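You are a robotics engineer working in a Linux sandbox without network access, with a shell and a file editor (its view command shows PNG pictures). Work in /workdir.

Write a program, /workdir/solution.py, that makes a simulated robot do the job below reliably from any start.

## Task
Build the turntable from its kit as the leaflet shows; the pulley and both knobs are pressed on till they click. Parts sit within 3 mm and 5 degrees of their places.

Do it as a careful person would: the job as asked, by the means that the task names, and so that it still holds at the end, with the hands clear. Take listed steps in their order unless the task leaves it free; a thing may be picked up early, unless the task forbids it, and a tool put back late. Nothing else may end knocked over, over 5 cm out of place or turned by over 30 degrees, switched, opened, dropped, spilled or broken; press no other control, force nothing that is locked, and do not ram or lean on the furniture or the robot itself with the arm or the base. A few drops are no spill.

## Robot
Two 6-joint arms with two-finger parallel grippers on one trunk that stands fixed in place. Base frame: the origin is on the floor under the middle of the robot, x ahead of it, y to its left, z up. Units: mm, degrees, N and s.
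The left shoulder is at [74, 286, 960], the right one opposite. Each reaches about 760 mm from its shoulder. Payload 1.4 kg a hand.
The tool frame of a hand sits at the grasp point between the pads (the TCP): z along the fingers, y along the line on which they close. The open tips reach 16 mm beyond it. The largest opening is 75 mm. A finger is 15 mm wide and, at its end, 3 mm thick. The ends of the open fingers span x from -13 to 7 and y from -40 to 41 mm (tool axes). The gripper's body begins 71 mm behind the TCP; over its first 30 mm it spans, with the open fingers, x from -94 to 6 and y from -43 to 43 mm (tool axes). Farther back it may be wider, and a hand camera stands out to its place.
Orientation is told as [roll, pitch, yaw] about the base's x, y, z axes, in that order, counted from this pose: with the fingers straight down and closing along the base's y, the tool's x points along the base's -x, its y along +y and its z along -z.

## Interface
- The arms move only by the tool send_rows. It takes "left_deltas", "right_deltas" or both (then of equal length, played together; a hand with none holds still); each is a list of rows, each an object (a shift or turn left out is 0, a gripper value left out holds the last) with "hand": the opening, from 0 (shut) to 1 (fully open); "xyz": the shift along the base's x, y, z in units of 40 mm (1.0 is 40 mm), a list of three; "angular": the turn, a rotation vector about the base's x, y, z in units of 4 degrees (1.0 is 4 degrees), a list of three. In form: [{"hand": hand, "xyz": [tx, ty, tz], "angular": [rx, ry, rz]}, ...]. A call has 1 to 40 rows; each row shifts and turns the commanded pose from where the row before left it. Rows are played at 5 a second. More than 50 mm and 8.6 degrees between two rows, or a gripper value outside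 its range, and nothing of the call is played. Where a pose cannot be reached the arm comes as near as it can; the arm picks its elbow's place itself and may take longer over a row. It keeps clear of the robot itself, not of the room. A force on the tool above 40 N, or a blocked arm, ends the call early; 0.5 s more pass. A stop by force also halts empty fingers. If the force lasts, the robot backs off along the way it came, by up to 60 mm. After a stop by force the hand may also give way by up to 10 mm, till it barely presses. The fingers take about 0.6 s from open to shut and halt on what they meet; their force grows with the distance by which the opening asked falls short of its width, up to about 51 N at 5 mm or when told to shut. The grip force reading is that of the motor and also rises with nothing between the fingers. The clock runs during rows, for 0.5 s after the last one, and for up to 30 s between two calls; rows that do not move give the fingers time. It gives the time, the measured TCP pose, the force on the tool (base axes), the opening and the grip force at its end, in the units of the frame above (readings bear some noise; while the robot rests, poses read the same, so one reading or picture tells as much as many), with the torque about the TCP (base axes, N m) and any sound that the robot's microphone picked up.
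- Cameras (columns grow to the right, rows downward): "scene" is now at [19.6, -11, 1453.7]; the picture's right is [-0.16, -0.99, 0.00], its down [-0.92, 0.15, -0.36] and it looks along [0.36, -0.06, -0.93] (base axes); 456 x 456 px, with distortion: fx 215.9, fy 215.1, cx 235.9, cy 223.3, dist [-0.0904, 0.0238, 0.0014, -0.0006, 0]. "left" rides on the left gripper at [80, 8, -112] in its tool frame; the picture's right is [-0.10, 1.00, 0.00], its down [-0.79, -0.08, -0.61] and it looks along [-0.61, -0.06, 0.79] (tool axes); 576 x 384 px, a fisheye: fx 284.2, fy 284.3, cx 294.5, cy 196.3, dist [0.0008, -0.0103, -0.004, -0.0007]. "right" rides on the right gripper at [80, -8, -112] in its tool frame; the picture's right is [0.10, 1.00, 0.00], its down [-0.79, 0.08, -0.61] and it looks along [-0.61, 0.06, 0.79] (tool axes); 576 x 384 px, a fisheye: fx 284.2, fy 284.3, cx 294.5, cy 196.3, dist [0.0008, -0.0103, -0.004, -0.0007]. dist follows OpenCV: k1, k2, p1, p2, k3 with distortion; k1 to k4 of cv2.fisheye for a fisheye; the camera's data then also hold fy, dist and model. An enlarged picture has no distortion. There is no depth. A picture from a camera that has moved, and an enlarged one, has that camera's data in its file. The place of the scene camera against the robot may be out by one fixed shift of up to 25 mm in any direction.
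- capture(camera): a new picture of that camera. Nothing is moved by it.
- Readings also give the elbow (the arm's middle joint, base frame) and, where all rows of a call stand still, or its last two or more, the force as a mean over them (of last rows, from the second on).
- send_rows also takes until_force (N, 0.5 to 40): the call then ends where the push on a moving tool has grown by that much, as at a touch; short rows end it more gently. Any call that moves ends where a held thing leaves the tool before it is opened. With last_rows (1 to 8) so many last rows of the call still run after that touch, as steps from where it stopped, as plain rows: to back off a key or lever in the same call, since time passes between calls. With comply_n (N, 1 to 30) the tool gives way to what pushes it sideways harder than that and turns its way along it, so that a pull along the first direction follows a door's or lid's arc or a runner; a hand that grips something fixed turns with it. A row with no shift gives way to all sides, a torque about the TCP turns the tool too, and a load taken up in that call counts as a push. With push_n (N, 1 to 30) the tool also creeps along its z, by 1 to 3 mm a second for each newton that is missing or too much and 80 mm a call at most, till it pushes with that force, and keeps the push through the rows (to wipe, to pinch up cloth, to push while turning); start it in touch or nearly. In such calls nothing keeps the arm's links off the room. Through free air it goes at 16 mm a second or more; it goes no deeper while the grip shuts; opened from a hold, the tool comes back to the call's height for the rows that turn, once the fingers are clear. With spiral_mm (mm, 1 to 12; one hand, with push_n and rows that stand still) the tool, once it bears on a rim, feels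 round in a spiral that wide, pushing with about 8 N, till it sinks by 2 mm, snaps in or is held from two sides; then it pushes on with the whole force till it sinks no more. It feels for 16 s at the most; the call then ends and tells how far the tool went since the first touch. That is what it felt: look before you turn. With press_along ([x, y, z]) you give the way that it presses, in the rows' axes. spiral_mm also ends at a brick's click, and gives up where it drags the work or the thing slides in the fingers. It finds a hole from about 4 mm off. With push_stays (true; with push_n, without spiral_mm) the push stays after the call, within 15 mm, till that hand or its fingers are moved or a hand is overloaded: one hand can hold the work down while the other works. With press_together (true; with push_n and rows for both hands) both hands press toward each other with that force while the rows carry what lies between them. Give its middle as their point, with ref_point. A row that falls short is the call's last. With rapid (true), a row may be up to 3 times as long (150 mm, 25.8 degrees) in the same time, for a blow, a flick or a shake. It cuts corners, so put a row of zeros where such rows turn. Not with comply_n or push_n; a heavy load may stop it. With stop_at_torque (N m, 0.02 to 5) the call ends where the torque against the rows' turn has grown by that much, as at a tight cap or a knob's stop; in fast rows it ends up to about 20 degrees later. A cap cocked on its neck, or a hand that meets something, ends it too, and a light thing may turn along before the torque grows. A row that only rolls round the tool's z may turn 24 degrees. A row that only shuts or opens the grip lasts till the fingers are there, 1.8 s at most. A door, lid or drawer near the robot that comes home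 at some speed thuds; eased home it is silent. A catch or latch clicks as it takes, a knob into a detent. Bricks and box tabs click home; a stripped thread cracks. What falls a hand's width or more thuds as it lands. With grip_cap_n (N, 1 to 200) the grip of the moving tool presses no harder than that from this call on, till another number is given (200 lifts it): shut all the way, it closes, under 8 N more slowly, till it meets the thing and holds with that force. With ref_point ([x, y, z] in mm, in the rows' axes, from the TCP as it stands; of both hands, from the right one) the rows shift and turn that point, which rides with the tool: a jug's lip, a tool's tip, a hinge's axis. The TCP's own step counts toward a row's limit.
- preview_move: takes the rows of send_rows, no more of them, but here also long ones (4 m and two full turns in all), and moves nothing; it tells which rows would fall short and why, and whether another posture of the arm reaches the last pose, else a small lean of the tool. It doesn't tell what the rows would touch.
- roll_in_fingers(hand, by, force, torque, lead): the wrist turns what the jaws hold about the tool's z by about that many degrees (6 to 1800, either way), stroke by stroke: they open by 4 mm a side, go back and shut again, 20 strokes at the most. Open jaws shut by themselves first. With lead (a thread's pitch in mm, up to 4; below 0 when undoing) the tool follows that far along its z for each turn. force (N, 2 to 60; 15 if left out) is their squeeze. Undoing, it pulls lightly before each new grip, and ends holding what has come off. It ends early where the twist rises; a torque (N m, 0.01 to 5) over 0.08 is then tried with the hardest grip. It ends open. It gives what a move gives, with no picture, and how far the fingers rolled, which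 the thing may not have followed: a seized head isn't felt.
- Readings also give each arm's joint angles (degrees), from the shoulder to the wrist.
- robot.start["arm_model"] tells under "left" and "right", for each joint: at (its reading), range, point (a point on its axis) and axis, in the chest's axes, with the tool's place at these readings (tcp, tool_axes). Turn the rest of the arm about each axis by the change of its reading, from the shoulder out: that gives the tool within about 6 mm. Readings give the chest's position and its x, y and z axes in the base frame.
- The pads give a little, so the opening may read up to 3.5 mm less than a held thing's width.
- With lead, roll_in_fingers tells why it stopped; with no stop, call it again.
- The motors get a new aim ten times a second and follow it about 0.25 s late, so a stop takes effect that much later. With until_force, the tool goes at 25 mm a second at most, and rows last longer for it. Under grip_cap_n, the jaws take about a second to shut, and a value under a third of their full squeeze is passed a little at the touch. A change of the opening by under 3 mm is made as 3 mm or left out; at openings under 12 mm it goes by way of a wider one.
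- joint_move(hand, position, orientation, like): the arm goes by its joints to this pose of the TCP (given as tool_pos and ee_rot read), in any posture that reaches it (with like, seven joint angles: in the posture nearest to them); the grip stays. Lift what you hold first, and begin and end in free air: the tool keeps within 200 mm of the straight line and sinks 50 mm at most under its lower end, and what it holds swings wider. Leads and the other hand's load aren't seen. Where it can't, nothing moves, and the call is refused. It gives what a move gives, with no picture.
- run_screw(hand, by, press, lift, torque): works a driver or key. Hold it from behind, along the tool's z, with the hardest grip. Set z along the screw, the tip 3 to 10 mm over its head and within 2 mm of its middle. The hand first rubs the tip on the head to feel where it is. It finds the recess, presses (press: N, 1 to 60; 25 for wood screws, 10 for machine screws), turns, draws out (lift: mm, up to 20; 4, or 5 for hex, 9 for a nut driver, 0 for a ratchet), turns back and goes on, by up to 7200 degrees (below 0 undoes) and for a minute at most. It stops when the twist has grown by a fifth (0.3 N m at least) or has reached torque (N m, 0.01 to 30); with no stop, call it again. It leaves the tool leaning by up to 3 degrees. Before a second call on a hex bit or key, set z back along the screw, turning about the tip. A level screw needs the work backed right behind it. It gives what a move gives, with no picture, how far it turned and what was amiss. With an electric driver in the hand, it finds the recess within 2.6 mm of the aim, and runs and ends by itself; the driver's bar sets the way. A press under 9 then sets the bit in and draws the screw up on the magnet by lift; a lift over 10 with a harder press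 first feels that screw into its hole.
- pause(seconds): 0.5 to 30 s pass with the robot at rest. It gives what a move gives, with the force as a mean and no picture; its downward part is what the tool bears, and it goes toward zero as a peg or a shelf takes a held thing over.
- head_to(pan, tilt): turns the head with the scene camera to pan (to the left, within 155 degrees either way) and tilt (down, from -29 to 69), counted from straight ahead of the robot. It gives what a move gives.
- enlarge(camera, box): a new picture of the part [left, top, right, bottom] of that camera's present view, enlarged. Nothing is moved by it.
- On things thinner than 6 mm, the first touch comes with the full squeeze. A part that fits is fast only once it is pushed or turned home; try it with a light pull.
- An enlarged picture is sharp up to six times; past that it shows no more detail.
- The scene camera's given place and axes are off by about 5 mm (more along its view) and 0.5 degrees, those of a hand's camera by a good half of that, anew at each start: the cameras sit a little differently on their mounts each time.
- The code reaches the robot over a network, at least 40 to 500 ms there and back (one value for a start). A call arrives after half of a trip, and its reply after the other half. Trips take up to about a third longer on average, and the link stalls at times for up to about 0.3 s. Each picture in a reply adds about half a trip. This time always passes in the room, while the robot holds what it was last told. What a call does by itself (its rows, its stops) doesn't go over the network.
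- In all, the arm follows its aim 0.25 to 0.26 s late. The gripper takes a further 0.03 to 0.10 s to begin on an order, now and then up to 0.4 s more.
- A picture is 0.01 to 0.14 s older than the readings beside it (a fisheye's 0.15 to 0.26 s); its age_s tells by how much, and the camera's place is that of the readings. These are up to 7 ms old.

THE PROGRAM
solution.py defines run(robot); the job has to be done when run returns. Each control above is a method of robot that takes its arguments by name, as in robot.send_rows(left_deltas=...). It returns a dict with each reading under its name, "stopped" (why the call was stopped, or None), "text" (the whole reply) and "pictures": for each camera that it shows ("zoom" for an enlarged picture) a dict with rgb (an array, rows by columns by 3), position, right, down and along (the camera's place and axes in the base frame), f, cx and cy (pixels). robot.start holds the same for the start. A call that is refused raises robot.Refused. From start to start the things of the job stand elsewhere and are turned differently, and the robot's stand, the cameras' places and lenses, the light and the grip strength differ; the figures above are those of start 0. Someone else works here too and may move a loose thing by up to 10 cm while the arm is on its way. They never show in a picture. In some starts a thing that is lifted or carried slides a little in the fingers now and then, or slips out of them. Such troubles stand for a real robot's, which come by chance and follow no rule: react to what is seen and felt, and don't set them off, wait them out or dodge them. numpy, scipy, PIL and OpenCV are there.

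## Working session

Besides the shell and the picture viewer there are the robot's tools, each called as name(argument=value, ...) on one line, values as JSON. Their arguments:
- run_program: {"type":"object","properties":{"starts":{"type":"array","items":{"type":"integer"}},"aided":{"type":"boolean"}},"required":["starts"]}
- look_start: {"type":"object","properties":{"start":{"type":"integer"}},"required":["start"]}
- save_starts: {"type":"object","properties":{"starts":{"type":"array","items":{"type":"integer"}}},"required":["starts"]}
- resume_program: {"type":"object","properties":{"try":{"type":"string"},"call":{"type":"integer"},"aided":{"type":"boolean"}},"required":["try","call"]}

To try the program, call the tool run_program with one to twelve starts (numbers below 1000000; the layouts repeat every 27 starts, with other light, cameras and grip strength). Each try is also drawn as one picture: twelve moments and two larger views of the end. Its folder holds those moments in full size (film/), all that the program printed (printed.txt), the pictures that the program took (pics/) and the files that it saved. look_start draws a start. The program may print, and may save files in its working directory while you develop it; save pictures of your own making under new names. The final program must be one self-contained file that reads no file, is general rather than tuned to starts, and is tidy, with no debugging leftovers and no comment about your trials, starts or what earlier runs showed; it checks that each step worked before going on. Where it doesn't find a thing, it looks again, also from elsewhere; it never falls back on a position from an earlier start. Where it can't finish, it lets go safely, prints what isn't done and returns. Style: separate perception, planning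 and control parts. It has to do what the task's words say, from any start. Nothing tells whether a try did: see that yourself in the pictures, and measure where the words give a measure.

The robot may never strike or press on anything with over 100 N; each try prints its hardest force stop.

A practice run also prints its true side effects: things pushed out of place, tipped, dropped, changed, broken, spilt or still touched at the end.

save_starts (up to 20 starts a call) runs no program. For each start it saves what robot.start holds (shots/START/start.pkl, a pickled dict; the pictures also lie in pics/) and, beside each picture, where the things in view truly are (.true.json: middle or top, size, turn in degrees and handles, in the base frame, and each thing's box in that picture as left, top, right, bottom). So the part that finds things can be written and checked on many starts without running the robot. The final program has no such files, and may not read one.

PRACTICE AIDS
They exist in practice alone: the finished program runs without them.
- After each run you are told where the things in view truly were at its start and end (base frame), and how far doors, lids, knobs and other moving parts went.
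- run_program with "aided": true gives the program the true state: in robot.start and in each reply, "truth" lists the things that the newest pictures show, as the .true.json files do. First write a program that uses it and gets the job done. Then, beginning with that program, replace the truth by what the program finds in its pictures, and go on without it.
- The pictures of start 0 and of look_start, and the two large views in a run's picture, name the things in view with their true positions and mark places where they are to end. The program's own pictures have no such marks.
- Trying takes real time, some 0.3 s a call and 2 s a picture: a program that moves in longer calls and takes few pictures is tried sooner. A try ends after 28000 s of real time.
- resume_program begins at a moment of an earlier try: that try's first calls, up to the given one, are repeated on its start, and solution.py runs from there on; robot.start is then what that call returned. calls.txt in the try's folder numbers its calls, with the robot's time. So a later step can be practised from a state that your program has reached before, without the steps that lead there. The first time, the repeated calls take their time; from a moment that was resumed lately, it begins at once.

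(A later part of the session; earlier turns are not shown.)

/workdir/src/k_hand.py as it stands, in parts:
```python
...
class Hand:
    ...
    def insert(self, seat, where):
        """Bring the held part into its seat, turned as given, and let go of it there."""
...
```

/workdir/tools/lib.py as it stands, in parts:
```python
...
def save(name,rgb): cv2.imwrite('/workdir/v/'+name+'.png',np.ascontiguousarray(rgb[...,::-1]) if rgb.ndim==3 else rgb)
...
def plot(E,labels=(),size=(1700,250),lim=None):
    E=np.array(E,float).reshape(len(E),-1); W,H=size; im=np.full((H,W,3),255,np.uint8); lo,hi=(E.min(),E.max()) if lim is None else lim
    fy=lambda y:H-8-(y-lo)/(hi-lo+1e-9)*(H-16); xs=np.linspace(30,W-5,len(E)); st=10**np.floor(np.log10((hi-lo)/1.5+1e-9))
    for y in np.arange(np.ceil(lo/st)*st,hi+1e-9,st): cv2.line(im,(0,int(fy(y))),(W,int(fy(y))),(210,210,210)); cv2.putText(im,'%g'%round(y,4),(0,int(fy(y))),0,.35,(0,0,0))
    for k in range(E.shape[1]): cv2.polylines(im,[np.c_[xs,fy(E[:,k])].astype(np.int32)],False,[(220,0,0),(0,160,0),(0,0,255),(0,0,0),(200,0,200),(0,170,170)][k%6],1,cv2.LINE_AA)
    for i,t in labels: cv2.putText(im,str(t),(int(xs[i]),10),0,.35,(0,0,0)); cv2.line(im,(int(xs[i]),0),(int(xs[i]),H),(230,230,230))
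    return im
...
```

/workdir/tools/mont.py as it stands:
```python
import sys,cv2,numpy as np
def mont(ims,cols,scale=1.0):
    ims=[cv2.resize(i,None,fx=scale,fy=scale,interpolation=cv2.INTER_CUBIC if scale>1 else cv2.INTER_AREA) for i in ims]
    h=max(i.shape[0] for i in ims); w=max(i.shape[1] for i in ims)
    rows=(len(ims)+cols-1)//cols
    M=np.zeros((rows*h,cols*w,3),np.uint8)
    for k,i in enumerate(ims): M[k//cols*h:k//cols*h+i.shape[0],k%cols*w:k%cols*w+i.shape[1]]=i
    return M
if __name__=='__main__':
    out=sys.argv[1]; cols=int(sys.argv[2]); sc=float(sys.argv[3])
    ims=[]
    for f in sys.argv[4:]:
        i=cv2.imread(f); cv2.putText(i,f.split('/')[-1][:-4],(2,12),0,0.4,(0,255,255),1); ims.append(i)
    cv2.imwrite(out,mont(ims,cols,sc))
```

```bash
cd /workdir && cat src/j_control.py src/k_hand.py src/l_job.py src/z_run.py exp/dev.py tools/dev.sh tools/lib.py tools/plans.py tools/prep.py tools/detall.sh
```

```text
# ============================================================================
# Control: one arm
# ============================================================================

class Setback(Exception):
    """A step didn't work out; it may be tried again after a new look."""


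class Arm:
    """Moves one hand to poses in the world, and keeps track of what it holds."""

    def __init__(self, robot, side):
        self.robot, self.side = robot, side
        self.model = ArmModel(np.add(robot.start["chest position"], ARM_ROOTS[side]))
        self.part = self.held = self.width = None
        self.clicked = False
        self._note(robot.start)
        self.aim = self.read

    @property
    def posture(self):
        return self.model.kinematics.posture(self.read)

    @property
    def hand(self):
        return self.model.hand_at(self.posture)

    def follow(self, path, gap=None, touching=False):
        """Go through hand poses. While the hand is touching something, it may be held back from its aim."""
        rows = []
        for aim in self.model.kinematics.tool(self.model.posture_for(np.array(path))[0]):
            shift, spin = (aim - self.aim)[:3, 3], np.degrees(turn_vector(aim[:3, :3] @ self.aim[:3, :3].T))
            count = int(max(norm(shift) / 48, norm(spin) / 8.4)) + 1
            rows += [{"xyz": (shift / 40 / count).tolist(), "angular": (spin / 4 / count).tolist()}] * count
            self.aim = aim
        if gap is not None:
            rows[0] = {**rows[0], "hand": float(gap / FULL_GAP)}
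        self._play(rows + [STILL])
        if not touching:
            self.aim = self.read

    def go(self, goal, pace=30.0, **options):
        start = self.model.hand_at(self.model.kinematics.posture(self.aim))
        self.follow(straight(start, goal, pace), **options)

    def rise(self, height, **options):
        self.go(raised(self.model, self.hand, height), 20, **options)

    def feel_in(self, width, force):
        """Press down and feel round in a spiral till the held part sinks in."""
        self._play([STILL] * 2, push_n=force, spiral_mm=width, press_along=[0, 0, -1])
        self.aim = self.read

    def grip(self, part, width):
        self._play([{"hand": 0.0}, STILL, STILL])
        if not width - 4.5 < self.gap < width + 2.5:
            self.let_go(min(self.gap + 20, FULL_GAP))
            raise Setback(f"the fingers didn't close on the {part.name}")
        self.part, self.held, self.width = part, inverse(self.hand) @ part.pose, width

    def let_go(self, gap):
        self.part = None
        self._play([{"hand": float(gap / FULL_GAP)}, STILL, STILL])

    def _play(self, rows, **options):
        for first in range(0, len(rows), 40):
            some = rows[first:first + 40]
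            reply = self.robot.send_rows(**{f"{self.side}_deltas": some}, **options)
            self.model.travel(sum(40 * norm(row.get("xyz", 0)) + 12 * norm(row.get("angular", 0)) for row in some))
            self._note(reply)
            if reply["stopped"]:
                self.aim = self.read
                break
        self.stopped = reply["stopped"]
        if self.part and self.gap < self.width - 5:
            name, self.part = self.part.name, None
            raise Setback(f"the {name} slipped out of the fingers")

    def _note(self, reply):
        turned = Rotation.from_euler("xyz", reply[f"{self.side}_ee_rot"], degrees=True).as_matrix()
        self.read = pose(turned @ FINGERS_DOWN, reply[f"{self.side}_tool_pos"])
        self.gap = float(reply[f"{self.side}_finger_gap"])
        self.force = np.array(reply[f"{self.side}_wrist_force"], float)
        self.clicked |= "click" in reply["text"]


STILL = {"xyz": [0.0, 0.0, 0.0]}


# ============================================================================
# Control: what a hand can do
# ============================================================================

class Hand:
    """An arm with its camera."""

    PARKED = np.array([55.0, 5, 96, 79, 0, 55])

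    def __init__(self, robot, side, bench):
        self.bench, self.arm = bench, Arm(robot, side)
        self.camera = HandCamera(robot, self.arm, bench)
        self.model = self.arm.model
        self.outward = np.sign(ARM_ROOTS[side][1])

    def travel(self, goal, gap=None):
        arm = self.arm
        load = apply(arm.held, arm.part.shape.hull) if arm.part else np.zeros((0, 3))
        width = max(arm.gap, gap or 0)
        arm.follow(plan_path(self.model, arm.hand, goal, width, load, self.bench.obstacles(arm.part)), gap)
        if norm((arm.hand - goal)[:3, 3]) > 15:
            raise Setback(f"the {arm.side} hand didn't get there")

    def park(self):
        """Take the arm aside, out of the scene camera's view and the other arm's way."""
        goal = self.model.hand_at(self.PARKED * (self.outward, 1, 1, 1, 1, self.outward))
        if norm((self.arm.hand - goal)[:3, 3]) < 20:
            return
        if self.bench.plinth:
            self.travel(goal)
        else:
            self.arm.follow(swing(self.model, self.arm.hand, goal), FULL_GAP)

    def calibrate(self):
        """Learn the camera's and the arm's errors from high over the board."""
        for bearing in (-20, 0, -35):
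            self.model.forget()
            scores = []
            for doubt, lean, roll, reach in ((4, 0, 0, 440), (1, 15, 50, 430), (0, 15, -50, 400)):
                heading = turn(Z, self.outward * (bearing + roll / 4))
                rotation = heading @ turn(Y, -lean) @ turn(Z, -self.outward * roll) @ FINGERS_DOWN
                self.travel(pose(rotation, (*(self.model.root + reach * heading[:, 0])[:2], 170)), FULL_GAP)
                if doubt:
                    self.camera.calibrate(doubt)
                scores.append(self.camera.locate(12000))
            if min(scores) > 0.33:
                return
        raise Setback(f"the {self.arm.side} camera can't make out the board")

    def approach(self, part, leg, seen_from):
        """Go over a part and look at it closely; returns whether it is there."""
        top = apply(part.pose, part.shape.skin)[:, 2].max()
        self.travel(raised(self.model, leg.hand, max(35, top + 30 - leg.hand[2, 3])), FULL_GAP)
        self.camera.locate()
        return self.camera.inspect(part, seen_from)

    def pick(self, part, leg):
        arm, grip = self.arm, inverse(part.pose) @ leg.hand
        gap = opening_for(leg.hand, leg.width, self.bench.obstacles(part), 26)
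        self.travel(shifted(leg.hand, 12 * Z), gap)
        for step in range(5):
            self.camera.locate()
            if not self.camera.track(part):
                raise Setback(f"the {part.name} is no longer where it was")
            if step == 4 or norm((part.pose @ grip - arm.hand)[:3, 3]) < 1.2:
                break
            arm.go(part.pose @ grip, 6)
        arm.grip(part, leg.width)
        self.camera.locate()
        self.camera.measure_held()
        arm.go(shifted(arm.hand, LIFT * Z), 8)
        self.look_at_load()

    def look_at_load(self):
        self.camera.locate()
        return self.camera.measure_held()

    def carry(self, where):
        self.travel(where @ inverse(self.arm.held))

    def set_down(self, where):
        """Put the held part on the board."""
        arm, part = self.arm, self.arm.part
        self.carry(shifted(where, 12 * Z))
        for height in (3, -1):
            self.look_at_load()
            arm.go(shifted(where, height * Z) @ inverse(arm.held), 4, touching=height < 0)
        self.release()
        self.camera.locate()
        if not self.camera.inspect(part, self.camera.wide.eye):
            raise Setback(f"the {part.name} isn't where it was set down")

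    def release(self):
        arm, part = self.arm, self.arm.part
        part.pose = arm.hand @ arm.held
        arm.let_go(opening_for(arm.hand, arm.width, self.bench.obstacles(part), 16))
        arm.go(shifted(arm.hand, 20 * Z), 10)
        arm.rise(max(10, apply(part.pose, part.shape.skin)[:, 2].max() + 24 - arm.hand[2, 3]), gap=FULL_GAP)

    def insert(self, seat, where):
        """Bring the held part into its seat, turned as given, and let go of it there."""
        arm, part = self.arm, self.arm.part
        spin = inverse(self.bench.place_of(seat)) @ where
        arm.clicked = False
        self.carry(shifted(where, (seat.entry - seat.home + 12) * Z))
        self.look_at_load()
        for _ in range(4):
            home = self.camera.find_seat(seat) @ spin
            self._line_up(shifted(home, (seat.entry - seat.home + 2) * Z))
            if self._engage(seat) and self._push_home(seat):
                break
            arm.go(shifted(arm.hand, (seat.entry + 10 - part.pose[2, 3]) * Z), 5)
            self.look_at_load()
        else:
            raise Setback(f"the {seat.label} doesn't go in")
        self.release()

    def _line_up(self, where):
        arm, part = self.arm, self.arm.part
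        for step in range(8):
            arm.go(where @ inverse(arm.held), 5)
            self.look_at_load()
            miss = (part.pose - where)[:3, 3]
            if norm(miss[:2]) < 0.35 + 0.06 * step and angle_of(part.pose @ inverse(where)) < 0.8:
                return

    def _lower(self, height, pace):
        """Aim the held part's foot straight down at a height; returns by how much it stays above that."""
        arm = self.arm
        arm.go(shifted(arm.hand, (height - (arm.hand @ arm.held)[2, 3]) * Z), pace, touching=True)
        self.look_at_load()
        return arm.part.pose[2, 3] - height

    def _engage(self, seat):
        if self._lower(seat.entry - 6, 2) < 2.2:
            return True
        self.arm.feel_in(3, 10)
        self.look_at_load()
        return self.arm.part.pose[2, 3] < seat.entry - 3.8

    def _push_home(self, seat):
        arm = self.arm
        for excess in (2.5, 6, 9, 12, 15, 18) if seat.clicks else (2.5, 5, 8):
            short = self._lower(seat.home - excess, 4) - excess
            if arm.clicked or arm.stopped or (short < 1.2 and not seat.clicks):
                break
        arm.go(arm.hand, 4, touching=True)
        return short < 2


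# ============================================================================
# The job
# ============================================================================

class Builder:
    """Builds the turntable step by step, as the leaflet shows."""

    def __init__(self, robot):
        self.bench = Bench()
        self.scene = SceneCamera(robot, self.bench)
        self.hands = {side: Hand(robot, side, self.bench) for side in ARM_ROOTS}
        self.chest = np.array(robot.start["chest position"], float)

    def build(self):
        self.survey()
        self.bench.trunk = Thing(TRUNK, self.scene.base @ pose(None, self.chest), "trunk")
        for hand in self.hands.values():
            hand.model.base = self.scene.base
        for side in self.hands:
            self.use(side).calibrate()
        self.bench.trunk.pose[:2, 3] = np.mean([hand.model.root[:2] for hand in self.hands.values()], 0) - (60, 0)
        for seat in BUILD_ORDER:
            self.fit(seat)

    def use(self, side):
        """That hand, with the other one out of its way."""
        for other in set(self.hands) - {side}:
            self.hands[other].park()
        return self.hands[side]

    def survey(self):
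        for hand in self.hands.values():
            hand.park()
        if not any(self.scene.survey(pan) for pan in (0, 12, -12)):
            raise Setback("the plinth can't be found")

    def fit(self, seat):
        for _ in range(8):
            try:
                if self.advance(seat):
                    print(f"{seat.label}: fitted")
                    return
            except Setback as setback:
                print(f"{seat.label}: {setback}")
                for hand in self.hands.values():
                    if hand.arm.part:
                        raise
                self.survey()
        raise Setback(f"the {seat.label} couldn't be fitted")

    def advance(self, seat):
        """Pick a part up and take it to its seat or to a stop on the way; returns whether it is fitted."""
        bench = self.bench
        parts = [part for part in bench.loose if part.name == seat.kind]
        if not parts:
            raise Setback("not found")
        part = parts[0]
        router = Router(seat.kind, bench.place_of(seat), seat.entry - seat.home + 12,
                        {side: hand.model for side, hand in self.hands.items()}, bench.obstacles(part))
        hand = None
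        for _ in range(4):
            leg = router.first_leg(part.pose, {side: hand.arm.hand for side, hand in self.hands.items()})
            if not leg:
                raise Setback("out of reach")
            if hand is self.hands[leg.side] and angle_of(leg.hand @ inverse(hand.arm.hand)) < 25:
                break
            hand = self.use(leg.side)
            if not hand.approach(part, leg, self.scene.eye):
                raise Setback("not where it was seen")
        hand.pick(part, leg)
        where, seated = router.next_place(leg.side, hand.arm.held, leg.width)
        if not seated:
            hand.set_down(where)
            return False
        hand.insert(seat, where)
        hand.camera.locate()
        hand.camera.measure_fitted(part)
        bench.loose.remove(part)
        bench.fitted[seat.label] = part
        return True


def run(robot):
    builder = Builder(robot)
    try:
        builder.build()
    except Setback as setback:
        print(setback)
    for hand in builder.hands.values():
        hand.park()


# ---- development wrapper ----
import pickle, time, traceback, sys
np.set_printoptions(precision=1, suppress=True, linewidth=200)
class Log:
    def __init__(self, robot):
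        self.r=robot; self.start=robot.start; self.Refused=robot.Refused; self.log=[('start',{},self.strip(robot.start))]; self.last=robot.start
    def strip(self, r):
        r=dict(r); r['pictures']={c:{k:v for k,v in p.items() if k!='rgb'} for c,p in r.get('pictures',{}).items()}; return r
    def __getattr__(self, n):
        def f(**k):
            r=getattr(self.r,n)(**k); self.log.append((n,k,self.strip(r)))
            for c,p in r.get('pictures',{}).items(): p['id']=(len(self.log)-1,c)
            if 'left_tool_pos' in r: self.last=r
            extra={a:b for a,b in r.items() if a not in self.start and 'mean' not in a and 'allow a turn' not in a}
            if r['stopped'] or (extra and n=='send_rows'): say('!!',r['stopped'],extra)
            return r
        return f
LOG=None; FITS=[]; STACK=[]; MARK=[0]
def say(*a): print('%4d %4.0f'%(len(LOG.log)-1,LOG.last['clock']),*a,flush=True)
def wrap_method(cls,name,after=None):
    inner=getattr(cls,name)
    def f(self,*a,**k):
        STACK.append(name); n=len(FITS); t=time.process_time()
        try: r=inner(self,*a,**k)
        finally: STACK.pop()
        if after: after(self,r,FITS[n:],time.process_time()-t,*a)
        return r
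    setattr(cls,name,f)
_vi=View.__init__
def _view(self,p): _vi(self,p); self.id=p.get('id')
View.__init__=_view
_fi=Fit.__init__
def _fit(self,views,things,doubt,others=(),pivot=None,**k):
    _fi(self,views,things,doubt,others,pivot,**k)
    if 'survey' not in STACK and 'search' not in STACK and CAM:
        c=CAM[0]
        FITS.append(dict(n=len(FITS),what=STACK[-1] if STACK else '',stack=list(STACK),views=[(v.id,v.pose) for v in views],things=[(t.name,t.pose) for t in things],others=[(t.name,t.pose) for t in others],doubt=doubt,pivot=pivot,k=k,motion=self.motion,score=self.score,count=self.count,error=self.error,gap=c.arm.gap,mount=c.mount,side=c.arm.side,hand=c.arm.hand))
Fit.__init__=_fit
CAM=[]
wrap_method(HandCamera,'_place',lambda s,*a: CAM.__setitem__(slice(None),[s]))
def sc(F): return '#%d '%F[0]['n']+','.join('%.2f'%f['score'] for f in F)+'/%d'%F[-1]['count'] if F else ''
def tl(p): return '%s t%.1f'%(p[:3,3],angle_between(p[:3,2],Z))
def hd(h): return '%s ax%s'%(h[:3,3],np.degrees([np.arctan2(h[0,2],-h[2,2]),np.arcsin(h[1,2])]))
wrap_method(SceneCamera,'survey',lambda s,r,F,t,*a: say('survey',r,'%.0fs'%t,tl(s.bench.plinth.pose),'%.1f'%yaw_of(s.bench.plinth.pose),'; '.join('%s %s t%.0f %.2f'%(p.name,p.middle.round().astype(int),angle_between(p.pose[:3,2],Z),getattr(p,'merit',0)) for p in s.bench.loose),'MISSING',s.bench.missing()) if r else say('survey failed'))
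wrap_method(HandCamera,'calibrate',lambda s,r,F,t,*a: say('  mount',sc(F),s.mount[:3,3]))
wrap_method(HandCamera,'locate',lambda s,r,F,t,*a: say('    loc',sc(F),s.arm.hand[:3,3],'d',(s.arm.hand-s.before)[:3,3],'%.1f'%angle_of(s.arm.hand@inverse(s.before)),'F',s.arm.force,'gap',s.arm.gap))
wrap_method(HandCamera,'inspect',lambda s,r,F,t,p,*a: say('  inspect',r,sc(F),p.name,tl(p.pose)))
wrap_method(HandCamera,'track',lambda s,r,F,t,p,*a: say('    track',r,sc(F),tl(p.pose),'free',tl(F[0]['motion']@F[0]['things'][0][1])))
wrap_method(HandCamera,'measure_held',lambda s,r,F,t,*a: say('    held',sc(F),hd(s.arm.held),'at',tl(s.arm.part.pose)))
wrap_method(HandCamera,'find_seat',lambda s,r,F,t,seat: say('  seat',sc(F),r[:3,3],(r-s.bench.place_of(seat))[:2,3]))
wrap_method(HandCamera,'measure_fitted',lambda s,r,F,t,p,*a: say('  result',sc(F),p.name,tl(inverse(s.bench.plinth.pose)@p.pose),'yaw %.1f'%yaw_of(inverse(s.bench.plinth.pose)@p.pose)))
wrap_method(Router,'first_leg',lambda s,r,F,t,w,*a: say('  leg',s.kind,r and (r.side,hd(inverse(r.hand)@w),'lean %.0f'%angle_between(r.hand[:3,2],-Z)),'cost %.1f'%s.total,'b',s.breadth,'%.1fs'%t))
wrap_method(Router,'next_place',lambda s,r,F,t,*a: say('  next',r[0] is not None and tl(r[0]),r[1],'%.1fs'%t))
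wrap_method(Hand,'travel',lambda s,r,F,t,*a: plan_path.lack>0 and say('  travel LACK %.1f'%plan_path.lack))
wrap_method(Hand,'_line_up',lambda s,r,F,t,w: say('  lined',(s.arm.part.pose-w)[:3,3],len([f for f in F if f['what']=='locate'])))
wrap_method(Hand,'_lower',lambda s,r,F,t,h,*a: say('  lower to %.1f short %.1f'%(h,r),'F',s.arm.force,'CLICK' if s.arm.clicked else ''))
wrap_method(Arm,'feel_in',lambda s,r,F,t,*a: say('  SPIRAL',LOG.last['text'][:300].replace('\n',' | ')))
wrap_method(Arm,'grip',lambda s,r,F,t,*a: say('  grip',s.gap,LOG.last[s.side+'_gripper_force'],hd(s.held)))
for _n in ('pick','set_down','insert','approach'): wrap_method(Hand,_n)
_run=run
def run(robot):
    global LOG
    LOG=Log(robot); t=time.process_time()
    try: _run(LOG)
    except Exception: traceback.print_exc(file=sys.stdout)
    finally:
        pickle.dump((LOG.log,FITS),open('log.pkl','wb'))
        say('cpu %.0f'%(time.process_time()-t)); print(' '*3000)
cd /workdir; cat src/[a-z]_*.py exp/dev.py > solution.py; python3 -c "import solution"
import glob,os,json,pickle,sys,time
for _f in sorted(glob.glob('/workdir/src/[a-y]_*.py')):
    exec(compile(open(_f).read(),_f,'exec'))
from mont import mont
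np.set_printoptions(precision=2,suppress=True,linewidth=170)
def loadpic(f):
    p=json.load(open(f[:-4]+'.json')); p['rgb']=cv2.imread(f)[...,::-1]; return p
def loadview(f): return View(loadpic(f))
def save(name,rgb): cv2.imwrite('/workdir/v/'+name+'.png',np.ascontiguousarray(rgb[...,::-1]) if rgb.ndim==3 else rgb)
def truth(s):
    T={}
    for c in ['scene','left','right']:
        for t in json.load(open(f'/workdir/shots/{s%27}/pics/000_{c}.true.json'))['things']:
            T[(t['name'],tuple(t['centre']))]=t
    return list(T.values())
def draw(view,things,others=(),scale=1,step=3,crop=None,img=None):
    o=Outline(view,things,others,step); sup=o.support()
    im=view.rgb if img is None else img; off=np.zeros(2)
    if crop is not None:
        c=np.rint(view.project(things[0].middle) if np.isscalar(crop) else crop[:2]).astype(int); h=crop if np.isscalar(crop) else crop[2]
        im=cv2.getRectSubPix(im,(2*h+1,2*h+1),(float(c[0]),float(c[1]))); off=c-h
    im=cv2.resize(im,None,fx=scale,fy=scale,interpolation=cv2.INTER_CUBIC)
    for p,s in zip(o.pixels,sup):
        q=(p-off+0.5)*scale-0.5
        cv2.circle(im,(int(q[0]*16),int(q[1]*16)),10,(0,255,255) if s>0.4 else (255,0,255),-1,cv2.LINE_AA,4)
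    return im
def find_board_dev(v,s):
    B=np.array([t for t in truth(s) if 'board' in t['name']][0]['centre'],float); B[2]=759
    v.pose=shifted(v.told,-B)
    P=[t for t in truth(s) if 'plinth' in t['name']][0]
    pl=Thing(PLINTH,pose(turn(Z,P['yaw']),[P['centre'][0]-B[0],P['centre'][1]-B[1],0]),'plinth')
    base=[Thing(BOARD,np.eye(4)),Thing(HOLDERS,np.eye(4))]
    f=locate_camera([v],base,spread(12,0.5),np.zeros(3),[pl],step=10,tries=4000)
    f=locate_camera([v],base,spread(2,0.3),np.zeros(3),[pl],step=6)
    return B,pl,base,f
def rd(r,h): return pose(Rotation.from_euler('xyz',r[h+'_ee_rot'],degrees=True).as_matrix()@FINGERS_DOWN,r[h+'_tool_pos'])
def plot(E,labels=(),size=(1700,250),lim=None):
    E=np.array(E,float).reshape(len(E),-1); W,H=size; im=np.full((H,W,3),255,np.uint8); lo,hi=(E.min(),E.max()) if lim is None else lim
    fy=lambda y:H-8-(y-lo)/(hi-lo+1e-9)*(H-16); xs=np.linspace(30,W-5,len(E)); st=10**np.floor(np.log10((hi-lo)/1.5+1e-9))
    for y in np.arange(np.ceil(lo/st)*st,hi+1e-9,st): cv2.line(im,(0,int(fy(y))),(W,int(fy(y))),(210,210,210)); cv2.putText(im,'%g'%round(y,4),(0,int(fy(y))),0,.35,(0,0,0))
    for k in range(E.shape[1]): cv2.polylines(im,[np.c_[xs,fy(E[:,k])].astype(np.int32)],False,[(220,0,0),(0,160,0),(0,0,255),(0,0,0),(200,0,200),(0,170,170)][k%6],1,cv2.LINE_AA)
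    for i,t in labels: cv2.putText(im,str(t),(int(xs[i]),10),0,.35,(0,0,0)); cv2.line(im,(int(xs[i]),0),(int(xs[i]),H),(230,230,230))
    return im
def short(n): return 'tone arm' if n=='tone arm' else 'idler' if 'idler' in n else n.split()[-1]
def mosaic(d): return stitch([loadview(f) for f in sorted(glob.glob(f'/workdir/runs/{d}/pics/*zoom.png'))[:10]])
import sys; sys.path.insert(0,'/workdir/tools')
from lib import *
def sim(s,only=None):
    L,B=pickle.load(open(f'/workdir/layouts/{s}.pkl','rb')); b=Bench()
    b.plinth=Thing(PLINTH,L[0][1],'plinth'); b.leaflet=Thing(LEAFLET,L[-1][1],'leaflet'); b.trunk=Thing(TRUNK,pose(None,(0,0,960)-B),'trunk')
    b.loose=[Thing(SHAPES[n],p,n) for n,p in L[1:-1]]; eye=np.array([20,0,1450])-B
    b.loose=[stand(t,eye) or t for t in b.loose]
    M={h:ArmModel(np.add((0,0,960),r)) for h,r in ARM_ROOTS.items()}
    for m in M.values(): m.base=pose(None,-B)
    H={h:m.hand_at(Hand.PARKED*(np.sign(m.root[1]+B[1]),1,1,1,1,np.sign(m.root[1]+B[1]))) for h,m in M.items()}; out=[]; t0=time.time()
    for seat in BUILD_ORDER:
        P=[p for p in b.loose if p.name==seat.kind]; o=seat.label.replace(' ','')[:6]+':'
        if P and (not only or seat.label in only):
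            p=P[0]
            for k in range(5):
                R=Router(seat.kind,b.place_of(seat),seat.entry-seat.home+12,M,b.obstacles(p)); leg=R.first_leg(p.pose,H)
                if not leg: o+='FAIL'; break
                held=inverse(leg.hand)@p.pose; w,seated=R.next_place(leg.side,held,leg.width); g=w@inverse(held)
                plan_path(M[leg.side],shifted(leg.hand,LIFT*Z),shifted(g,(seat.entry-seat.home+12 if seated else 12)*Z),leg.width,apply(held,p.shape.hull),b.obstacles(p))
                o+=('%.0f='%R.total if k==0 else '')+'%s%.0f>%.0f'%(leg.side[0].upper(),angle_between(leg.hand[:3,2],-Z),angle_between(g[:3,2],-Z))+('LACK%.0f'%plan_path.lack if plan_path.lack>0 else '')
                if seated: break
                t=angle_between(w[:3,2],Z); o+='(t%.0f)'%t if t>1 else ','; p.pose=w
                if 1<t<45: p.pose=pose(None,p.middle*(1,1,0))
            out.append(o)
        if P: b.loose.remove(P[0])
        b.fitted[seat.label]=Thing(SHAPES[seat.kind],b.place_of(seat),seat.kind)
    print(s,'%.0fs'%(time.time()-t0),' '.join(out),flush=True)
if __name__=='__main__': sim(int(sys.argv[1]),sys.argv[2:])
import sys; sys.path.insert(0,'/workdir/tools')
from lib import *
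ims=[]
def prep(d):
    f=f'/tmp/pose_{d}.pkl'; v=mosaic(d)
    if os.path.exists(f): v.pose=pickle.load(open(f,'rb')); return v
    w=loadview(sorted(glob.glob(f'/workdir/runs/{d}/pics/*scene.png'))[-1]); find_board(w); v.pose=w.pose
    for k in range(4):
        if locate_camera([v],FIXTURES,spread(4,0.5,10),np.zeros(3),step=10,tries=6000).score>.55: break
    locate_camera([v],FIXTURES,spread(2,0.3),np.zeros(3),step=6); pickle.dump(v.pose,open(f,'wb')); return v
if __name__=='__main__':
  for d in sys.argv[1:]:
    v=prep(d); s=int(d.split('start')[1]); L,B=pickle.load(open(f'layouts/{s}.pkl','rb'))
    im=cv2.imread(f'v/det{s}.png')[...,::-1].copy()
    for n,p in L: cv2.putText(im,n,tuple(v.project(p[:3,3]).astype(int)+(15,30)),0,.8,(255,255,0),2)
    ims.append(im[:,500:])
  save('m',mont(ims,2,0.72))
export OMP_NUM_THREADS=1 OPENBLAS_NUM_THREADS=1
cd /workdir; ls runs | grep -E "${1:-^(006|010)_}" | xargs -P2 -n1 sh -c 'python3 tools/det.py $0 2>&1 | tr "\n" " " | tr -s " "; echo'
```

```bash
cd /workdir && ls runs && cat tools/det.py && sed -n 1,75p runs/011_start23/printed.txt | cut -c1-260
```

```text
003_start0
004_start8
005_start0
006_start1
006_start10
006_start13
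006_start18
006_start20
006_start21
006_start3
006_start7
007_start0
007_start10
007_start13
007_start2
007_start25
007_start7
008_start0
009_start0
009_start13
009_start29
009_start52
010_start0
010_start11
010_start12
010_start14
010_start16
010_start17
010_start19
010_start2
010_start4
010_start6
010_start8
010_start9
011_start23
011_start5
import sys; sys.path.insert(0,'/workdir/tools')
from lib import *
def detect(d,quiet=False):
    s=int(d.split('start')[1]); t0=time.time()
    w=loadview(sorted(glob.glob(f'/workdir/runs/{d}/pics/*scene.png'))[FIRST]); sb=find_board(w)
    v=mosaic(d); v.pose=w.pose
    for k in range(4):
        f=locate_camera([v],FIXTURES,spread(4,0.5,10),np.zeros(3),step=10,tries=6000)
        if f.score>0.55: break
    f=locate_camera([v],FIXTURES,spread(2,0.3),np.zeros(3),step=6)
    S=Search(v); pl=S.plinth(); lf=find_leaflet(v); t1=time.time()
    F=S.parts(list(SHAPES)+['knob'],FIXTURES+[lf,pl],[Thing(SHAPES['rest'],pose(turn(Z,90),(*REST_HOLDER,0)),'rest')]); t2=time.time()
    B=np.array([t for t in truth(s) if 'board' in t['name']][0]['centre'],float); B[2]=759
    print(d,'board %.2f %.2f'%(sb,f.score),(v.told@inverse(v.pose))[:3,3].round()-B,'t %.0f %.0f'%(t1-t0,t2-t1),end=' ')
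    out=[]
    for t in truth(s):
        n=short(t['name'])
        if n not in SHAPES: continue
        c=np.array(t['centre'])-B; m=[x for x in F if x.name==n]; x=min(m,key=lambda x:norm(x.middle-c)) if m else None
        allc=[np.array(u['centre'])-B for u in truth(s) if short(u['name'])==n]
        wrong=max([a for a,y in S.weighed if y.name==n and min(norm(y.middle-k) for k in allc)>15]+[0])
        if x is None: out.append(f'{n} MISSING(%.2f)'%max([a for a,y in S.weighed if y.name==n and norm(y.middle-c)<15]+[0])); continue
        tl=angle_between(x.pose[:3,2],Z)
        if x.merit-wrong<0.15 or x.merit<0.58 or norm(x.middle-c)>3.5 or abs(tl-t['tilt'])>8: out.append(f"{n} {x.merit:.2f}/{wrong:.2f}"+(f" d={norm(x.middle-c):.0f}" if norm(x.middle-c)>2 else '')+(f" t={tl:.0f}/{t['tilt']:.0f}" if t['tilt']>3 or tl>3 else ''))
    print('   ',', '.join(out))
    return v,pl,F+[lf],B
FIRST=-1
if __name__=='__main__':
    for d in sys.argv[1:]:
        v,pl,F,B=detect(d); save('det'+d.split('start')[1],draw(v,[pl]+F,FIXTURES))
        pickle.dump(([(t.name,t.pose) for t in [pl]+F],B),open('/workdir/layouts/%d.pkl'%(int(d.split('start')[1])%27),'wb'))
   1    6 !! None {"left joints allow a turn about the tool's z of": [60.0, -180.0]}
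   2   10 !! None {"right joints allow a turn about the tool's z of": [180.0, -60.0]}
   plinth 0.77
  14   12 survey True 16s [-29.9  51.7   0. ] t0.0 -10.2 mat [149 329   8] t0 0.88; platter [-90 300   7] t0 0.84; idler [  -2 -153    6] t2 0.82; bearing [-162 -423   15] t1 0.79; ring [-150 -150    8] t2 0.80; spindle [ -28 -216   34] t1 0.74; tone arm [ 101
  15   41 !! None {"left joints allow a turn about the tool's z of": [120.0, -120.0]}
  17   41   mount #0 0.80/900 [  74.8    8.  -110.1]
  18   41     loc #1 0.54/1115 [-13.4 148.9 169.8] d [5.6 6.2 1.3] 2.8 F [-0.7  0.5  0. ] gap 74.9
  19   46 !! None {"left joints allow a turn about the tool's z of": [70.0, -170.0]}
  21   46   mount #2 0.83/915 [  74.6    7.8 -110. ]
  22   46     loc #3 0.58/741 [ -6.4 241.6 170.5] d [-1.2 -0.3  0.9] 0.6 F [ 0.7 -0.8  0.4] gap 74.9
  23   54 !! None {"left joints allow a turn about the tool's z of": [170.0, -70.0]}
  24   54     loc #4 0.51/1199 [-94.4  88.5 170.4] d [ 0.8  1.5 -0.5] 0.6 F [-0.3  1.6 -0.7] gap 74.9
  25   62 !! None {"left joints allow a turn about the tool's z of": [60.0, -180.0]}
  26   69 !! None {"right joints allow a turn about the tool's z of": [0.0, 0.0]}
  28   69   mount #5 0.86/915 [  79.6   -5.5 -112.4]
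  29   69     loc #6 0.59/1218 [ -16.3 -146.9  169. ] d [ 4.1 11.2 -0.1] 3.2 F [-1.8  0.3  0.1] gap 74.9
  30   74 !! None {"right joints allow a turn about the tool's z of": [170.0, -70.0]}
  32   74   mount #7 0.81/912 [  79.2   -6.3 -112.6]
  33   74     loc #8 0.67/1070 [  -7.1 -240.1  172.4] d [0.6 2.3 1.4] 0.3 F [3.3 1.7 0.4] gap 74.9
  34   81 !! None {"right joints allow a turn about the tool's z of": [70.0, -170.0]}
  35   81     loc #9 0.58/1230 [-100.   -85.7  169.9] d [ 0.6 -0.1  0.4] 0.8 F [ 1.1 -0.1  0.3] gap 74.9
  35   81   leg bearing ('right', '[ 0.  0. 38.] ax[-0.  0.]', 'lean 1') cost 3.0 b 0 0.1s
  36   88 !! None {"right joints allow a turn about the tool's z of": [120.0, -120.0]}
  37   88     loc #10 0.64/484 [-158.5 -421.2   73.6] d [3.8 1.1 1.5] 0.2 F [-0.5 -0.5  1. ] gap 74.9
  38   88     track True #12 0.91,0.90/278 [-161.5 -423.4    0. ] t0.0 free [-161.6 -423.5    0.2] t0.4
  38   88   inspect True #11 0.91,0.91,0.90/278 bearing [-161.5 -423.4    0. ] t0.0
  38   88   leg bearing ('right', '[-0.  0. 38.] ax[-0. -0.]', 'lean 0') cost 2.6 b 0 0.1s
  39   92 !! None {"right joints allow a turn about the tool's z of": [120.0, -120.0]}
  40   92     loc #14 0.64/439 [-159.6 -422.2   50.8] d [0.  1.3 0.1] 0.1 F [-0.8  0.   0.3] gap 58.1
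  41   92     track True #15 0.90,0.89/279 [-161.6 -423.4    0. ] t0.0 free [-161.6 -423.5    0. ] t0.3
  42   95 !! None {"right joints allow a turn about the tool's z of": [120.0, -120.0]}
  43   95     loc #17 0.67/412 [-161.3 -422.7   37.8] d [0.3 0.3 0. ] 0.1 F [ 0.  -1.2  0.7] gap 58.1
  44   95     track True #18 0.88,0.88/278 [-161.6 -423.3    0. ] t0.0 free [-161.6 -423.5   -0.1] t0.4
  45   98 !! None {"right joints allow a turn about the tool's z of": [120.0, -120.0]}
  45   98   grip 30.4 56.9 [ 0.3 -1.  37.9] ax[-0.1  0.1]
  46   98     loc #20 0.67/397 [-161.3 -423.4   38. ] d [-0.4 -0.8  0.1] 0.1 F [ 0.8 -0.8  4.5] gap 30.4
  47   98     held #21 0.85,0.85/289 [ 0.3 -0.1 38.1] ax[0.  0.6] at [-161.5 -423.3   -0.1] t0.5
  48  101 !! None {"right joints allow a turn about the tool's z of": [120.0, -120.0]}
  49  101     loc #23 0.63/454 [-159.8 -424.1   62.2] d [ 0.7  0.2 -0.1] 0.1 F [-1.1  0.2 -0.3] gap 30.4
  50  101     held #24 0.82,0.82/289 [ 0.2 -0.1 38.2] ax[0.1 0.5] at [-159.7 -424.2   24. ] t0.7
  50  101   next [-66.5  46.1  22. ] t0.0 True 0.0s
  51  110 !! None {"right joints allow a turn about the tool's z of": [20.0, -30.0]}
  52  110     loc #26 0.74/613 [-68.6  43.5  88.2] d [ 1.1 -0.8 -1.5] 0.4 F [ 0.7 -0.9 -0.7] gap 30.4
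  53  110     held #27 0.84,0.84/289 [ 0.4 -0.1 37.9] ax[0.1 0.4] at [-68.5  43.7  50.3] t0.6
  54  110   seat #29 0.81/28 [-66.4  46.1  22. ] [0.1 0. ]
  55  113 !! None {"right joints allow a turn about the tool's z of": [20.0, -30.0]}
  56  113     loc #30 0.74/562 [-67.4  45.7  79.5] d [-1.   0.4 -0.3] 0.1 F [-1.2 -0.5 -0.7] gap 30.4
  57  113     held #31 0.88,0.88/289 [ 0.3 -0.1 38. ] ax[0.1 0.4] at [-67.6  45.9  41.5] t0.5
  58  116 !! None {"right joints allow a turn about the tool's z of": [20.0, -40.0]}
  59  116     loc #33 0.73/568 [-66.3  47.1  79.5] d [-0.3  1.   0.2] 0.1 F [-3.6 -2.  -1.4] gap 30.4
  60  116     held #34 0.88,0.88/289 [ 0.3 -0.1 38.1] ax[0.1 0.5] at [-66.2  47.7  41.4] t0.3
  61  119 !! None {"right joints allow a turn about the tool's z of": [20.0, -30.0]}
  62  119     loc #36 0.74/578 [-66.3  46.7  80.4] d [-0.3  0.2 -0.2] 0.1 F [-1.1 -0.7 -1.1] gap 30.4
  63  119     held #37 0.87,0.87/289 [ 0.4 -0.  37.9] ax[0.1 0.4] at [-66.2  47.3  42.5] t0.2
  64  121 !! None {"right joints allow a turn about the tool's z of": [20.0, -40.0]}
  65  121     loc #39 0.74/563 [-67.4  45.3  79.4] d [-0.1  0.1 -0.2] 0.1 F [-2.6 -1.8 -1.2] gap 30.4
  66  121     held #40 0.88,0.88/289 [ 0.4 -0.  37.9] ax[0.1 0.4] at [-67.5  45.8  41.5] t0.1
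  67  124 !! None {"right joints allow a turn about the tool's z of": [20.0, -30.0]}
  68  124     loc #42 0.74/579 [-66.2  46.3  81.3] d [ 0.1 -0.1  0.3] 0.1 F [-2.1 -1.9 -0.7] gap 30.4
  69  124     held #43 0.86,0.86/289 [ 0.3 -0.1 37.9] ax[0.1 0.4] at [-66.2  46.8  43.4] t0.2
  70  126 !! None {"right joints allow a turn about the tool's z of": [20.0, -30.0]}
  71  126     loc #45 0.74/575 [-66.4  46.1  80.6] d [-0.1  0.1  0.2] 0.1 F [ 0.6  0.4 -1.3] gap 30.4
  72  126     held #46 0.88,0.88/289 [ 0.3 -0.1 37.9] ax[0.1 0.4] at [-66.3  46.6  42.7] t0.2
  72  126   lined [0.1 0.5 0.7] 6
  73  130 !! None {"right joints allow a turn about the tool's z of": [20.0, -40.0]}
  74  130     loc #48 0.74/528 [-66.1  44.7  71.8] d [ 0.2 -0.4 -0.1] 0.1 F [ 0.1 -0.1 -0.9] gap 30.4
  75  130     held #49 0.88,0.88/289 [ 0.4 -0.  37.9] ax[0.  0.4] at [-66.2  45.2  33.9] t0.1
  75  130   lower to 34.0 short -0.1 F [ 0.1 -0.1 -0.9] 
  76  134 !! None {"right joints allow a turn about the tool's z of": [20.0, -40.0]}
  77  134     loc #51 0.74/576 [-65.8  44.8  60. ] d [-0.4  0.4 -0.3] 0.1 F [2.4 0.9 4. ] gap 30.4
  78  134     held #52 0.88,0.88/289 [ 0.3 -0.1 37.9] ax[0.3 0.4] at [-66.1  45.2  22.1] t0.5
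  78  134   lower to 19.5 short 2.6 F [2.4 0.9 4. ] 
  79  137 !! None {"right joints allow a turn about the tool's z of": [20.0, -40.0]}
  80  139 !! None {"right joints allow a turn about the tool's z of": [20.0, -40.0]}
  81  141 !! None {"right joints allow a turn about the tool's z of": [20.0, -30.0]}
```

```bash
cd /workdir && sed -n 55,75p runs/011_start23/calls.txt | cut -c1-420; ls runs/011_start23 runs/009_start0; grep -n "lined\|lower\|SPIRAL\|result\|heard" runs/011_start23/printed.txt | cut -c1-220 | head -90
```

```text
55 113.3 s send_rows
56 113.7 s capture
57 114.4 s enlarge
58 115.9 s send_rows
59 116.3 s capture
60 117.0 s enlarge
61 118.6 s send_rows
62 118.9 s capture
63 119.6 s enlarge
64 121.2 s send_rows
65 121.6 s capture
66 122.3 s enlarge
67 123.9 s send_rows
68 124.2 s capture
69 124.9 s enlarge
70 126.5 s send_rows
71 126.9 s capture
72 127.6 s enlarge
73 130.5 s send_rows
74 130.8 s capture
75 131.6 s enlarge
runs/009_start0:
cal.pkl
calls.txt
film
film.png
log.pkl
pics
printed.txt
solution.py

runs/011_start23:
calls.txt
film
film.png
pics
printed.txt
solution.py
64:  72  126   lined [0.1 0.5 0.7] 6
68:  75  130   lower to 34.0 short -0.1 F [ 0.1 -0.1 -0.9] 
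72:  78  134   lower to 19.5 short 2.6 F [2.4 0.9 4. ] 
78:  84  142   result #55 0.89/394 bearing [-34.5 -12.8  22.1] t0.5 yaw -20.3
113: 112  180   lined [-0.2  0.4 -0.7] 3
117: 115  184   lower to 34.0 short 2.7 F [1.1 1.7 0.3] 
119: 116  205   SPIRAL clock: 205.0 | left_tool_pos: [184.2, 540.7, 995.2] | left_ee_rot: [0.0, 0.0, 0.7] | left_wrist_force: [1.0, 0.7, 0.9] | left_mean force: [0.69, 0.51, 0.3] | left_wrist_torque: [-0.02, 0.01, -0.02]
125: 121  208   lower to 19.5 short 2.3 F [-0.3  1.5 11.1] 
131: 127  215   result #95 0.74/343 motor [-109.6   84.6   22. ] t0.7 yaw 40.3
169: 158  253   lined [ 0.4 -0.2 -0.5] 4
173: 161  256   lower to 46.0 short 2.9 F [-0.9 -0.6 -0.2] 
175: 162  276   SPIRAL clock: 276.4 | left_tool_pos: [184.2, 540.6, 995.2] | left_ee_rot: [-0.1, 0.0, 0.7] | left_wrist_force: [0.7, 0.2, 0.7] | left_mean force: [0.63, 0.54, 0.22] | left_wrist_torque: [0.0, 0.01, 0.03] 
181: 167  279   lower to 28.3 short 1.7 F [ 0.9  2.1 11.8] 
187: 173  287   result #138 0.83/274 spindle [-34.2 -11.6  30.2] t0.6 yaw -10.3
234: 213  338   lined [-0.3 -0.5 -0.6] 7
238: 216  342   lower to 62.0 short 1.2 F [ 0.5 -0.2  0. ] 
242: 219  345   lower to 53.3 short 4.1 F [-1.3 -1.8  1.8] 
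246: 222  348   lower to 49.8 short 7.5 F [-1.9 -2.5  6.8] 
250: 225  351   lower to 46.8 short 10.4 F [-3.2 -3.9  9.9] 
251: 226  353 !! None {"right joints allow a turn about the tool's z of": [140.0, -100.0], 'heard': 'snap'}
254: 228  353   lower to 43.8 short 12.4 F [-1.2 -1.7 16. ] 
258: 231  356   lower to 40.8 short 15.3 F [-2.3 -3.3 19.2] 
262: 234  359   lower to 37.8 short 18.3 F [-3.4 -6.6 20.8] 
268: 240  368   result #202 0.79/258 pulley [-109.3   85.4   55.5] t0.2 yaw 120.1
315: 280  415   lined [-0.2 -0.1 -0.4] 5
319: 283  419   lower to 46.0 short 2.1 F [-0.6 -1.3  0.7] 
323: 286  422   lower to 39.2 short 3.1 F [-0.6  0.   4.3] 
327: 289  425   lower to 35.7 short 6.3 F [ 0.   0.1 10.7] 
328: 290  428 !! None {"right joints allow a turn about the tool's z of": [110.0, -120.0], 'heard': 'snap'}
331: 292  428   lower to 32.7 short 8.3 F [-0.9 -1.5 16.3] 
335: 295  431   lower to 29.7 short 11.3 F [ 0.1 -0.7 22.3] 
339: 298  433   lower to 26.7 short 14.4 F [-0.6 -0.1 25.4] 
343: 301  436   lower to 23.7 short 17.1 F [ 1.   0.8 28. ] 
349: 307  445   result #266 0.32/358 knob [-127.4  -90.    43.4] t1.9 yaw 29.8
396: 347  492   lined [ 0.1 -0.4 -0.7] 5
400: 350  496   lower to 46.0 short 1.0 F [-0.9 -0.4 -0.2] 
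404: 353  499   lower to 39.2 short 3.9 F [ 1.4 -0.2  5.1] 
408: 356  502   lower to 35.7 short 7.2 F [ 0.6 -1.4 10.4] 
409: 357  504 !! None {"right joints allow a turn about the tool's z of": [10.0, -20.0], 'heard': 'snap'}
412: 359  504   lower to 32.7 short 9.2 F [ 2.3 -1.6 13.8] 
416: 362  507   lower to 29.7 short 12.2 F [ 1.2 -4.  16.4] 
420: 365  510   lower to 26.7 short 15.2 F [ 1.8 -4.4 20.3] 
424: 368  513   lower to 23.7 short 18.1 F [-0.1 -5.4 22.9] 
430: 374  522   result #330 0.82/354 knob [ 72.  -92.   42.3] t0.4 yaw -111.0
482: 417  576   lined [-0.2  0.7  1.9] 7
486: 420  580   lower to 70.0 short 0.9 F [-0.7 -0.2  0.5] 
490: 423  583   lower to 55.5 short 2.8 F [1.1 1.1 6.8] 
496: 429  591   result #383 0.89/371 idler [-106.9   59.3   58.4] t0.3 yaw 0.1
536: 462  645   lined [ 0.  -0.2 -0.1] 4
540: 465  649   lower to 93.0 short -0.3 F [ 0.6 -1.7 -2.6] 
544: 468  655   lower to 53.5 short 2.8 F [ 0.2 -1.8  4. ] 
550: 474  663   result #423 0.80/1134 platter [-34.6 -10.8  56.5] t0.1 yaw -89.9
591: 508  706   lined [-0.4 -0.  -0.3] 2
595: 511  710   lower to 93.0 short 0.5 F [-0.8 -0.2 -0.2] 
599: 514  715   lower to 67.5 short 2.6 F [-0.3  1.2  6.4] 
605: 520  723   result #466 0.87/549 mat [-34.1 -12.4  69.7] t0.4 yaw -30.2
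653: 561  781   lined [-0.3  0.1 -0.5] 6
657: 564  784   lower to 34.0 short 0.8 F [-1.3 -0.7  0.3] 
661: 567  788   lower to 19.5 short 2.9 F [ 0.4 -0.3  0.3] 
667: 573  796   result #515 0.80/280 rest [107.8 -19.7  22. ] t1.1 yaw -179.8
720: 619  849   lined [ 0.8 -0.1  1.7] 8
724: 622  853   lower to 34.0 short 0.8 F [-1.7 -1.4 -0.1] 
728: 625  857   lower to 19.5 short 2.3 F [ 0.9 -1.2  3.2] 
734: 631  866   result #570 0.81/261 pillar [106.8  62.1  23. ] t0.9 yaw 70.9
784: 674  917   lined [-2.  -0.9 -2.6] 8
788: 677  921   lower to 90.0 short 0.8 F [ 0.3 -0.6 -0.3] 
792: 680  925   lower to 71.5 short 7.2 F [-0.8 -0.7  3.2] 
796: 683  928   lower to 69.0 short 6.5 F [-1.7 -1.8  2.4] 
800: 686  931   lower to 66.0 short 9.0 F [-3.3 -3.4  7.1] 
806: 692  939   result #628 0.61/726 tone arm [108.9  61.5  75.9] t1.9 yaw -1.3
862: 741  996   lined [ 0.2 -0.5 -0.2] 8
866: 744 1000   lower to 93.0 short -0.9 F [ 1.2  0.9 -1.5] 
870: 747 1004   lower to 82.5 short 1.8 F [1.8 2.4 3.5] 
876: 753 1011   result #686 0.65/524 weight [-33.9 -11.6  84.3] t0.9 yaw 60.2
927: 797 1087   lined [ 0.1  0.1 -0.6] 7
931: 800 1090   lower to 92.3 short 0.2 F [ 0.3  0.7 -0.3] 
935: 803 1094   lower to 78.0 short 2.0 F [-0.1  0.3  2.3] 
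941: 809 1102   result #735 0.91/266 ring [108.6  92.2  81. ] t1.7 yaw -80.0
```

```bash
cd /workdir && cat exp/e5.py | head -80
```

```text
def main(R):
    TR=R.start['truth']
    B=np.array([t for t in TR if 'board' in t['name']][0]['centre'],float); B[2]=759
    P=[t for t in TR if 'plinth' in t['name']][0]
    pl=Thing(PLINTH,pose(turn(Z,P['yaw']),[P['centre'][0]-B[0],P['centre'][1]-B[1],0]),'plinth')
    base=[Thing(BOARD,np.eye(4)),Thing(HOLDERS,np.eye(4)),pl]
    h='right'; out=[]; rng=np.random.default_rng(1)
    def look():
        pic=R.capture(camera=h)['pictures'][h]; v=View(pic); v.pose=shifted(v.told,-B)
        locate_camera([v],base,spread(8,3),v.eye,tries=6000); f=locate_camera([v],base,spread(3,1),v.eye,tries=500)
        out.append(dict(h=h,pic=pic,pose=v.pose,read=R.strip(R.last),score=f.score,tag=R.tag))
        return shifted(v.pose@inverse(v.told)@rd(R.last,h),B)
    def rows(ds,**k): return R.send_rows(right_deltas=[{'xyz':(np.array(d,float)/40).tolist()} for d in ds],**k)
    go(R,'left',tool([200,520,1000]),45)
    c=B+pl.pose[:3,3]
    go(R,h,tool(c+[-30,-70,200],20,30),45,hand=1); go(R,h,tool(c+[-30,-70,110],20,30)); R.tag='fingers'; R.pause(seconds=.5); look()
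    out[-1]['zoom']=R.enlarge(camera=h,box=[180,100,410,330])['pictures']['zoom']
    for k,(p,tilt) in enumerate([((-30,-70,110),30),((-100,-70,120),5)]):
        T=tool(c+p,20,tilt); R.tag='go'; go(R,h,T,hand=0)
        for mode in 'abcdef':
            for i in range(10):
                d=rng.normal(size=3)*(1,1,0); R.tag=mode+str(k)
                if mode=='a': rows([d])
                if mode=='b': rows([d,0*d,0*d,0*d]); R.tag='look'; k==0 and look()
                if mode=='c': rows([d+4*Z,-2*Z,-2*Z])
                if mode=='d': rows([-2*Z]*4); R.tag='look'; k==0 and i<4 and look(); R.tag='up'+str(k); go(R,h,T); R.tag='look'; k==0 and i<4 and look()
                if mode=='e': rows([-2*Z])
                if mode=='f': rows([-0.5*Z]*16,until_force=20); R.tag='up'+str(k); go(R,h,T)
            R.tag='go'; go(R,h,T)
        for i in range(4): R.tag='pause'; R.pause(seconds=1)
        for i in range(4): R.tag='zero'; rows([0*Z])
    for tilt in (30,0,-15):
        T=tool(c+[-80,-30,85],20,tilt); R.tag='go'; go(R,h,T); go(R,h,T); R.pause(seconds=.5); A=look()
        gap=apply(A,[[6,0,15],[-6,0,15]])[:,2].min()-799
        rows([-(gap-6)/6*Z]*6)
        for i in range(6): R.tag='touch%d'%tilt; rows([-2*Z]); R.pause(seconds=.5); look()
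        R.tag='go'; rows([10*Z]*4)
    pickle.dump(out,open('cal.pkl','wb')); print(' '*3000)
```

```bash
cd /workdir && cat > /tmp/w.py <<'E'
import sys; sys.path.insert(0,'/workdir/tools')
from lib import *
ims=[]
for s in (0,13,29,52):
    L=pickle.load(open(f'runs/009_start{s}/log.pkl','rb'))
    cmd=None; E=[]; lab=[]; last=None
    for e in L:
        n,k,r=e[:3]; tag=e[3] if len(e)>3 else r.get('tag')
        if 'right_tool_pos' not in r: continue
        p=np.array(r['right_tool_pos'])
        if cmd is None: cmd=p.copy()
        if n=='send_rows' and 'right_deltas' in k:
            cmd=cmd+40*np.sum([row.get('xyz',[0,0,0]) for row in k['right_deltas']],0)
            E.append(p-cmd)
            if tag!=last: lab.append((len(E)-1,tag)); last=tag
    E=np.array(E); ims.append(plot(E-np.median(E,0),[l for l in lab if l[1] and l[1][0] in 'abcde'][:40],lim=(-4,4)))
save('m',np.vstack(ims))
E
python3 /tmp/w.py
```

```text
(no output)
```

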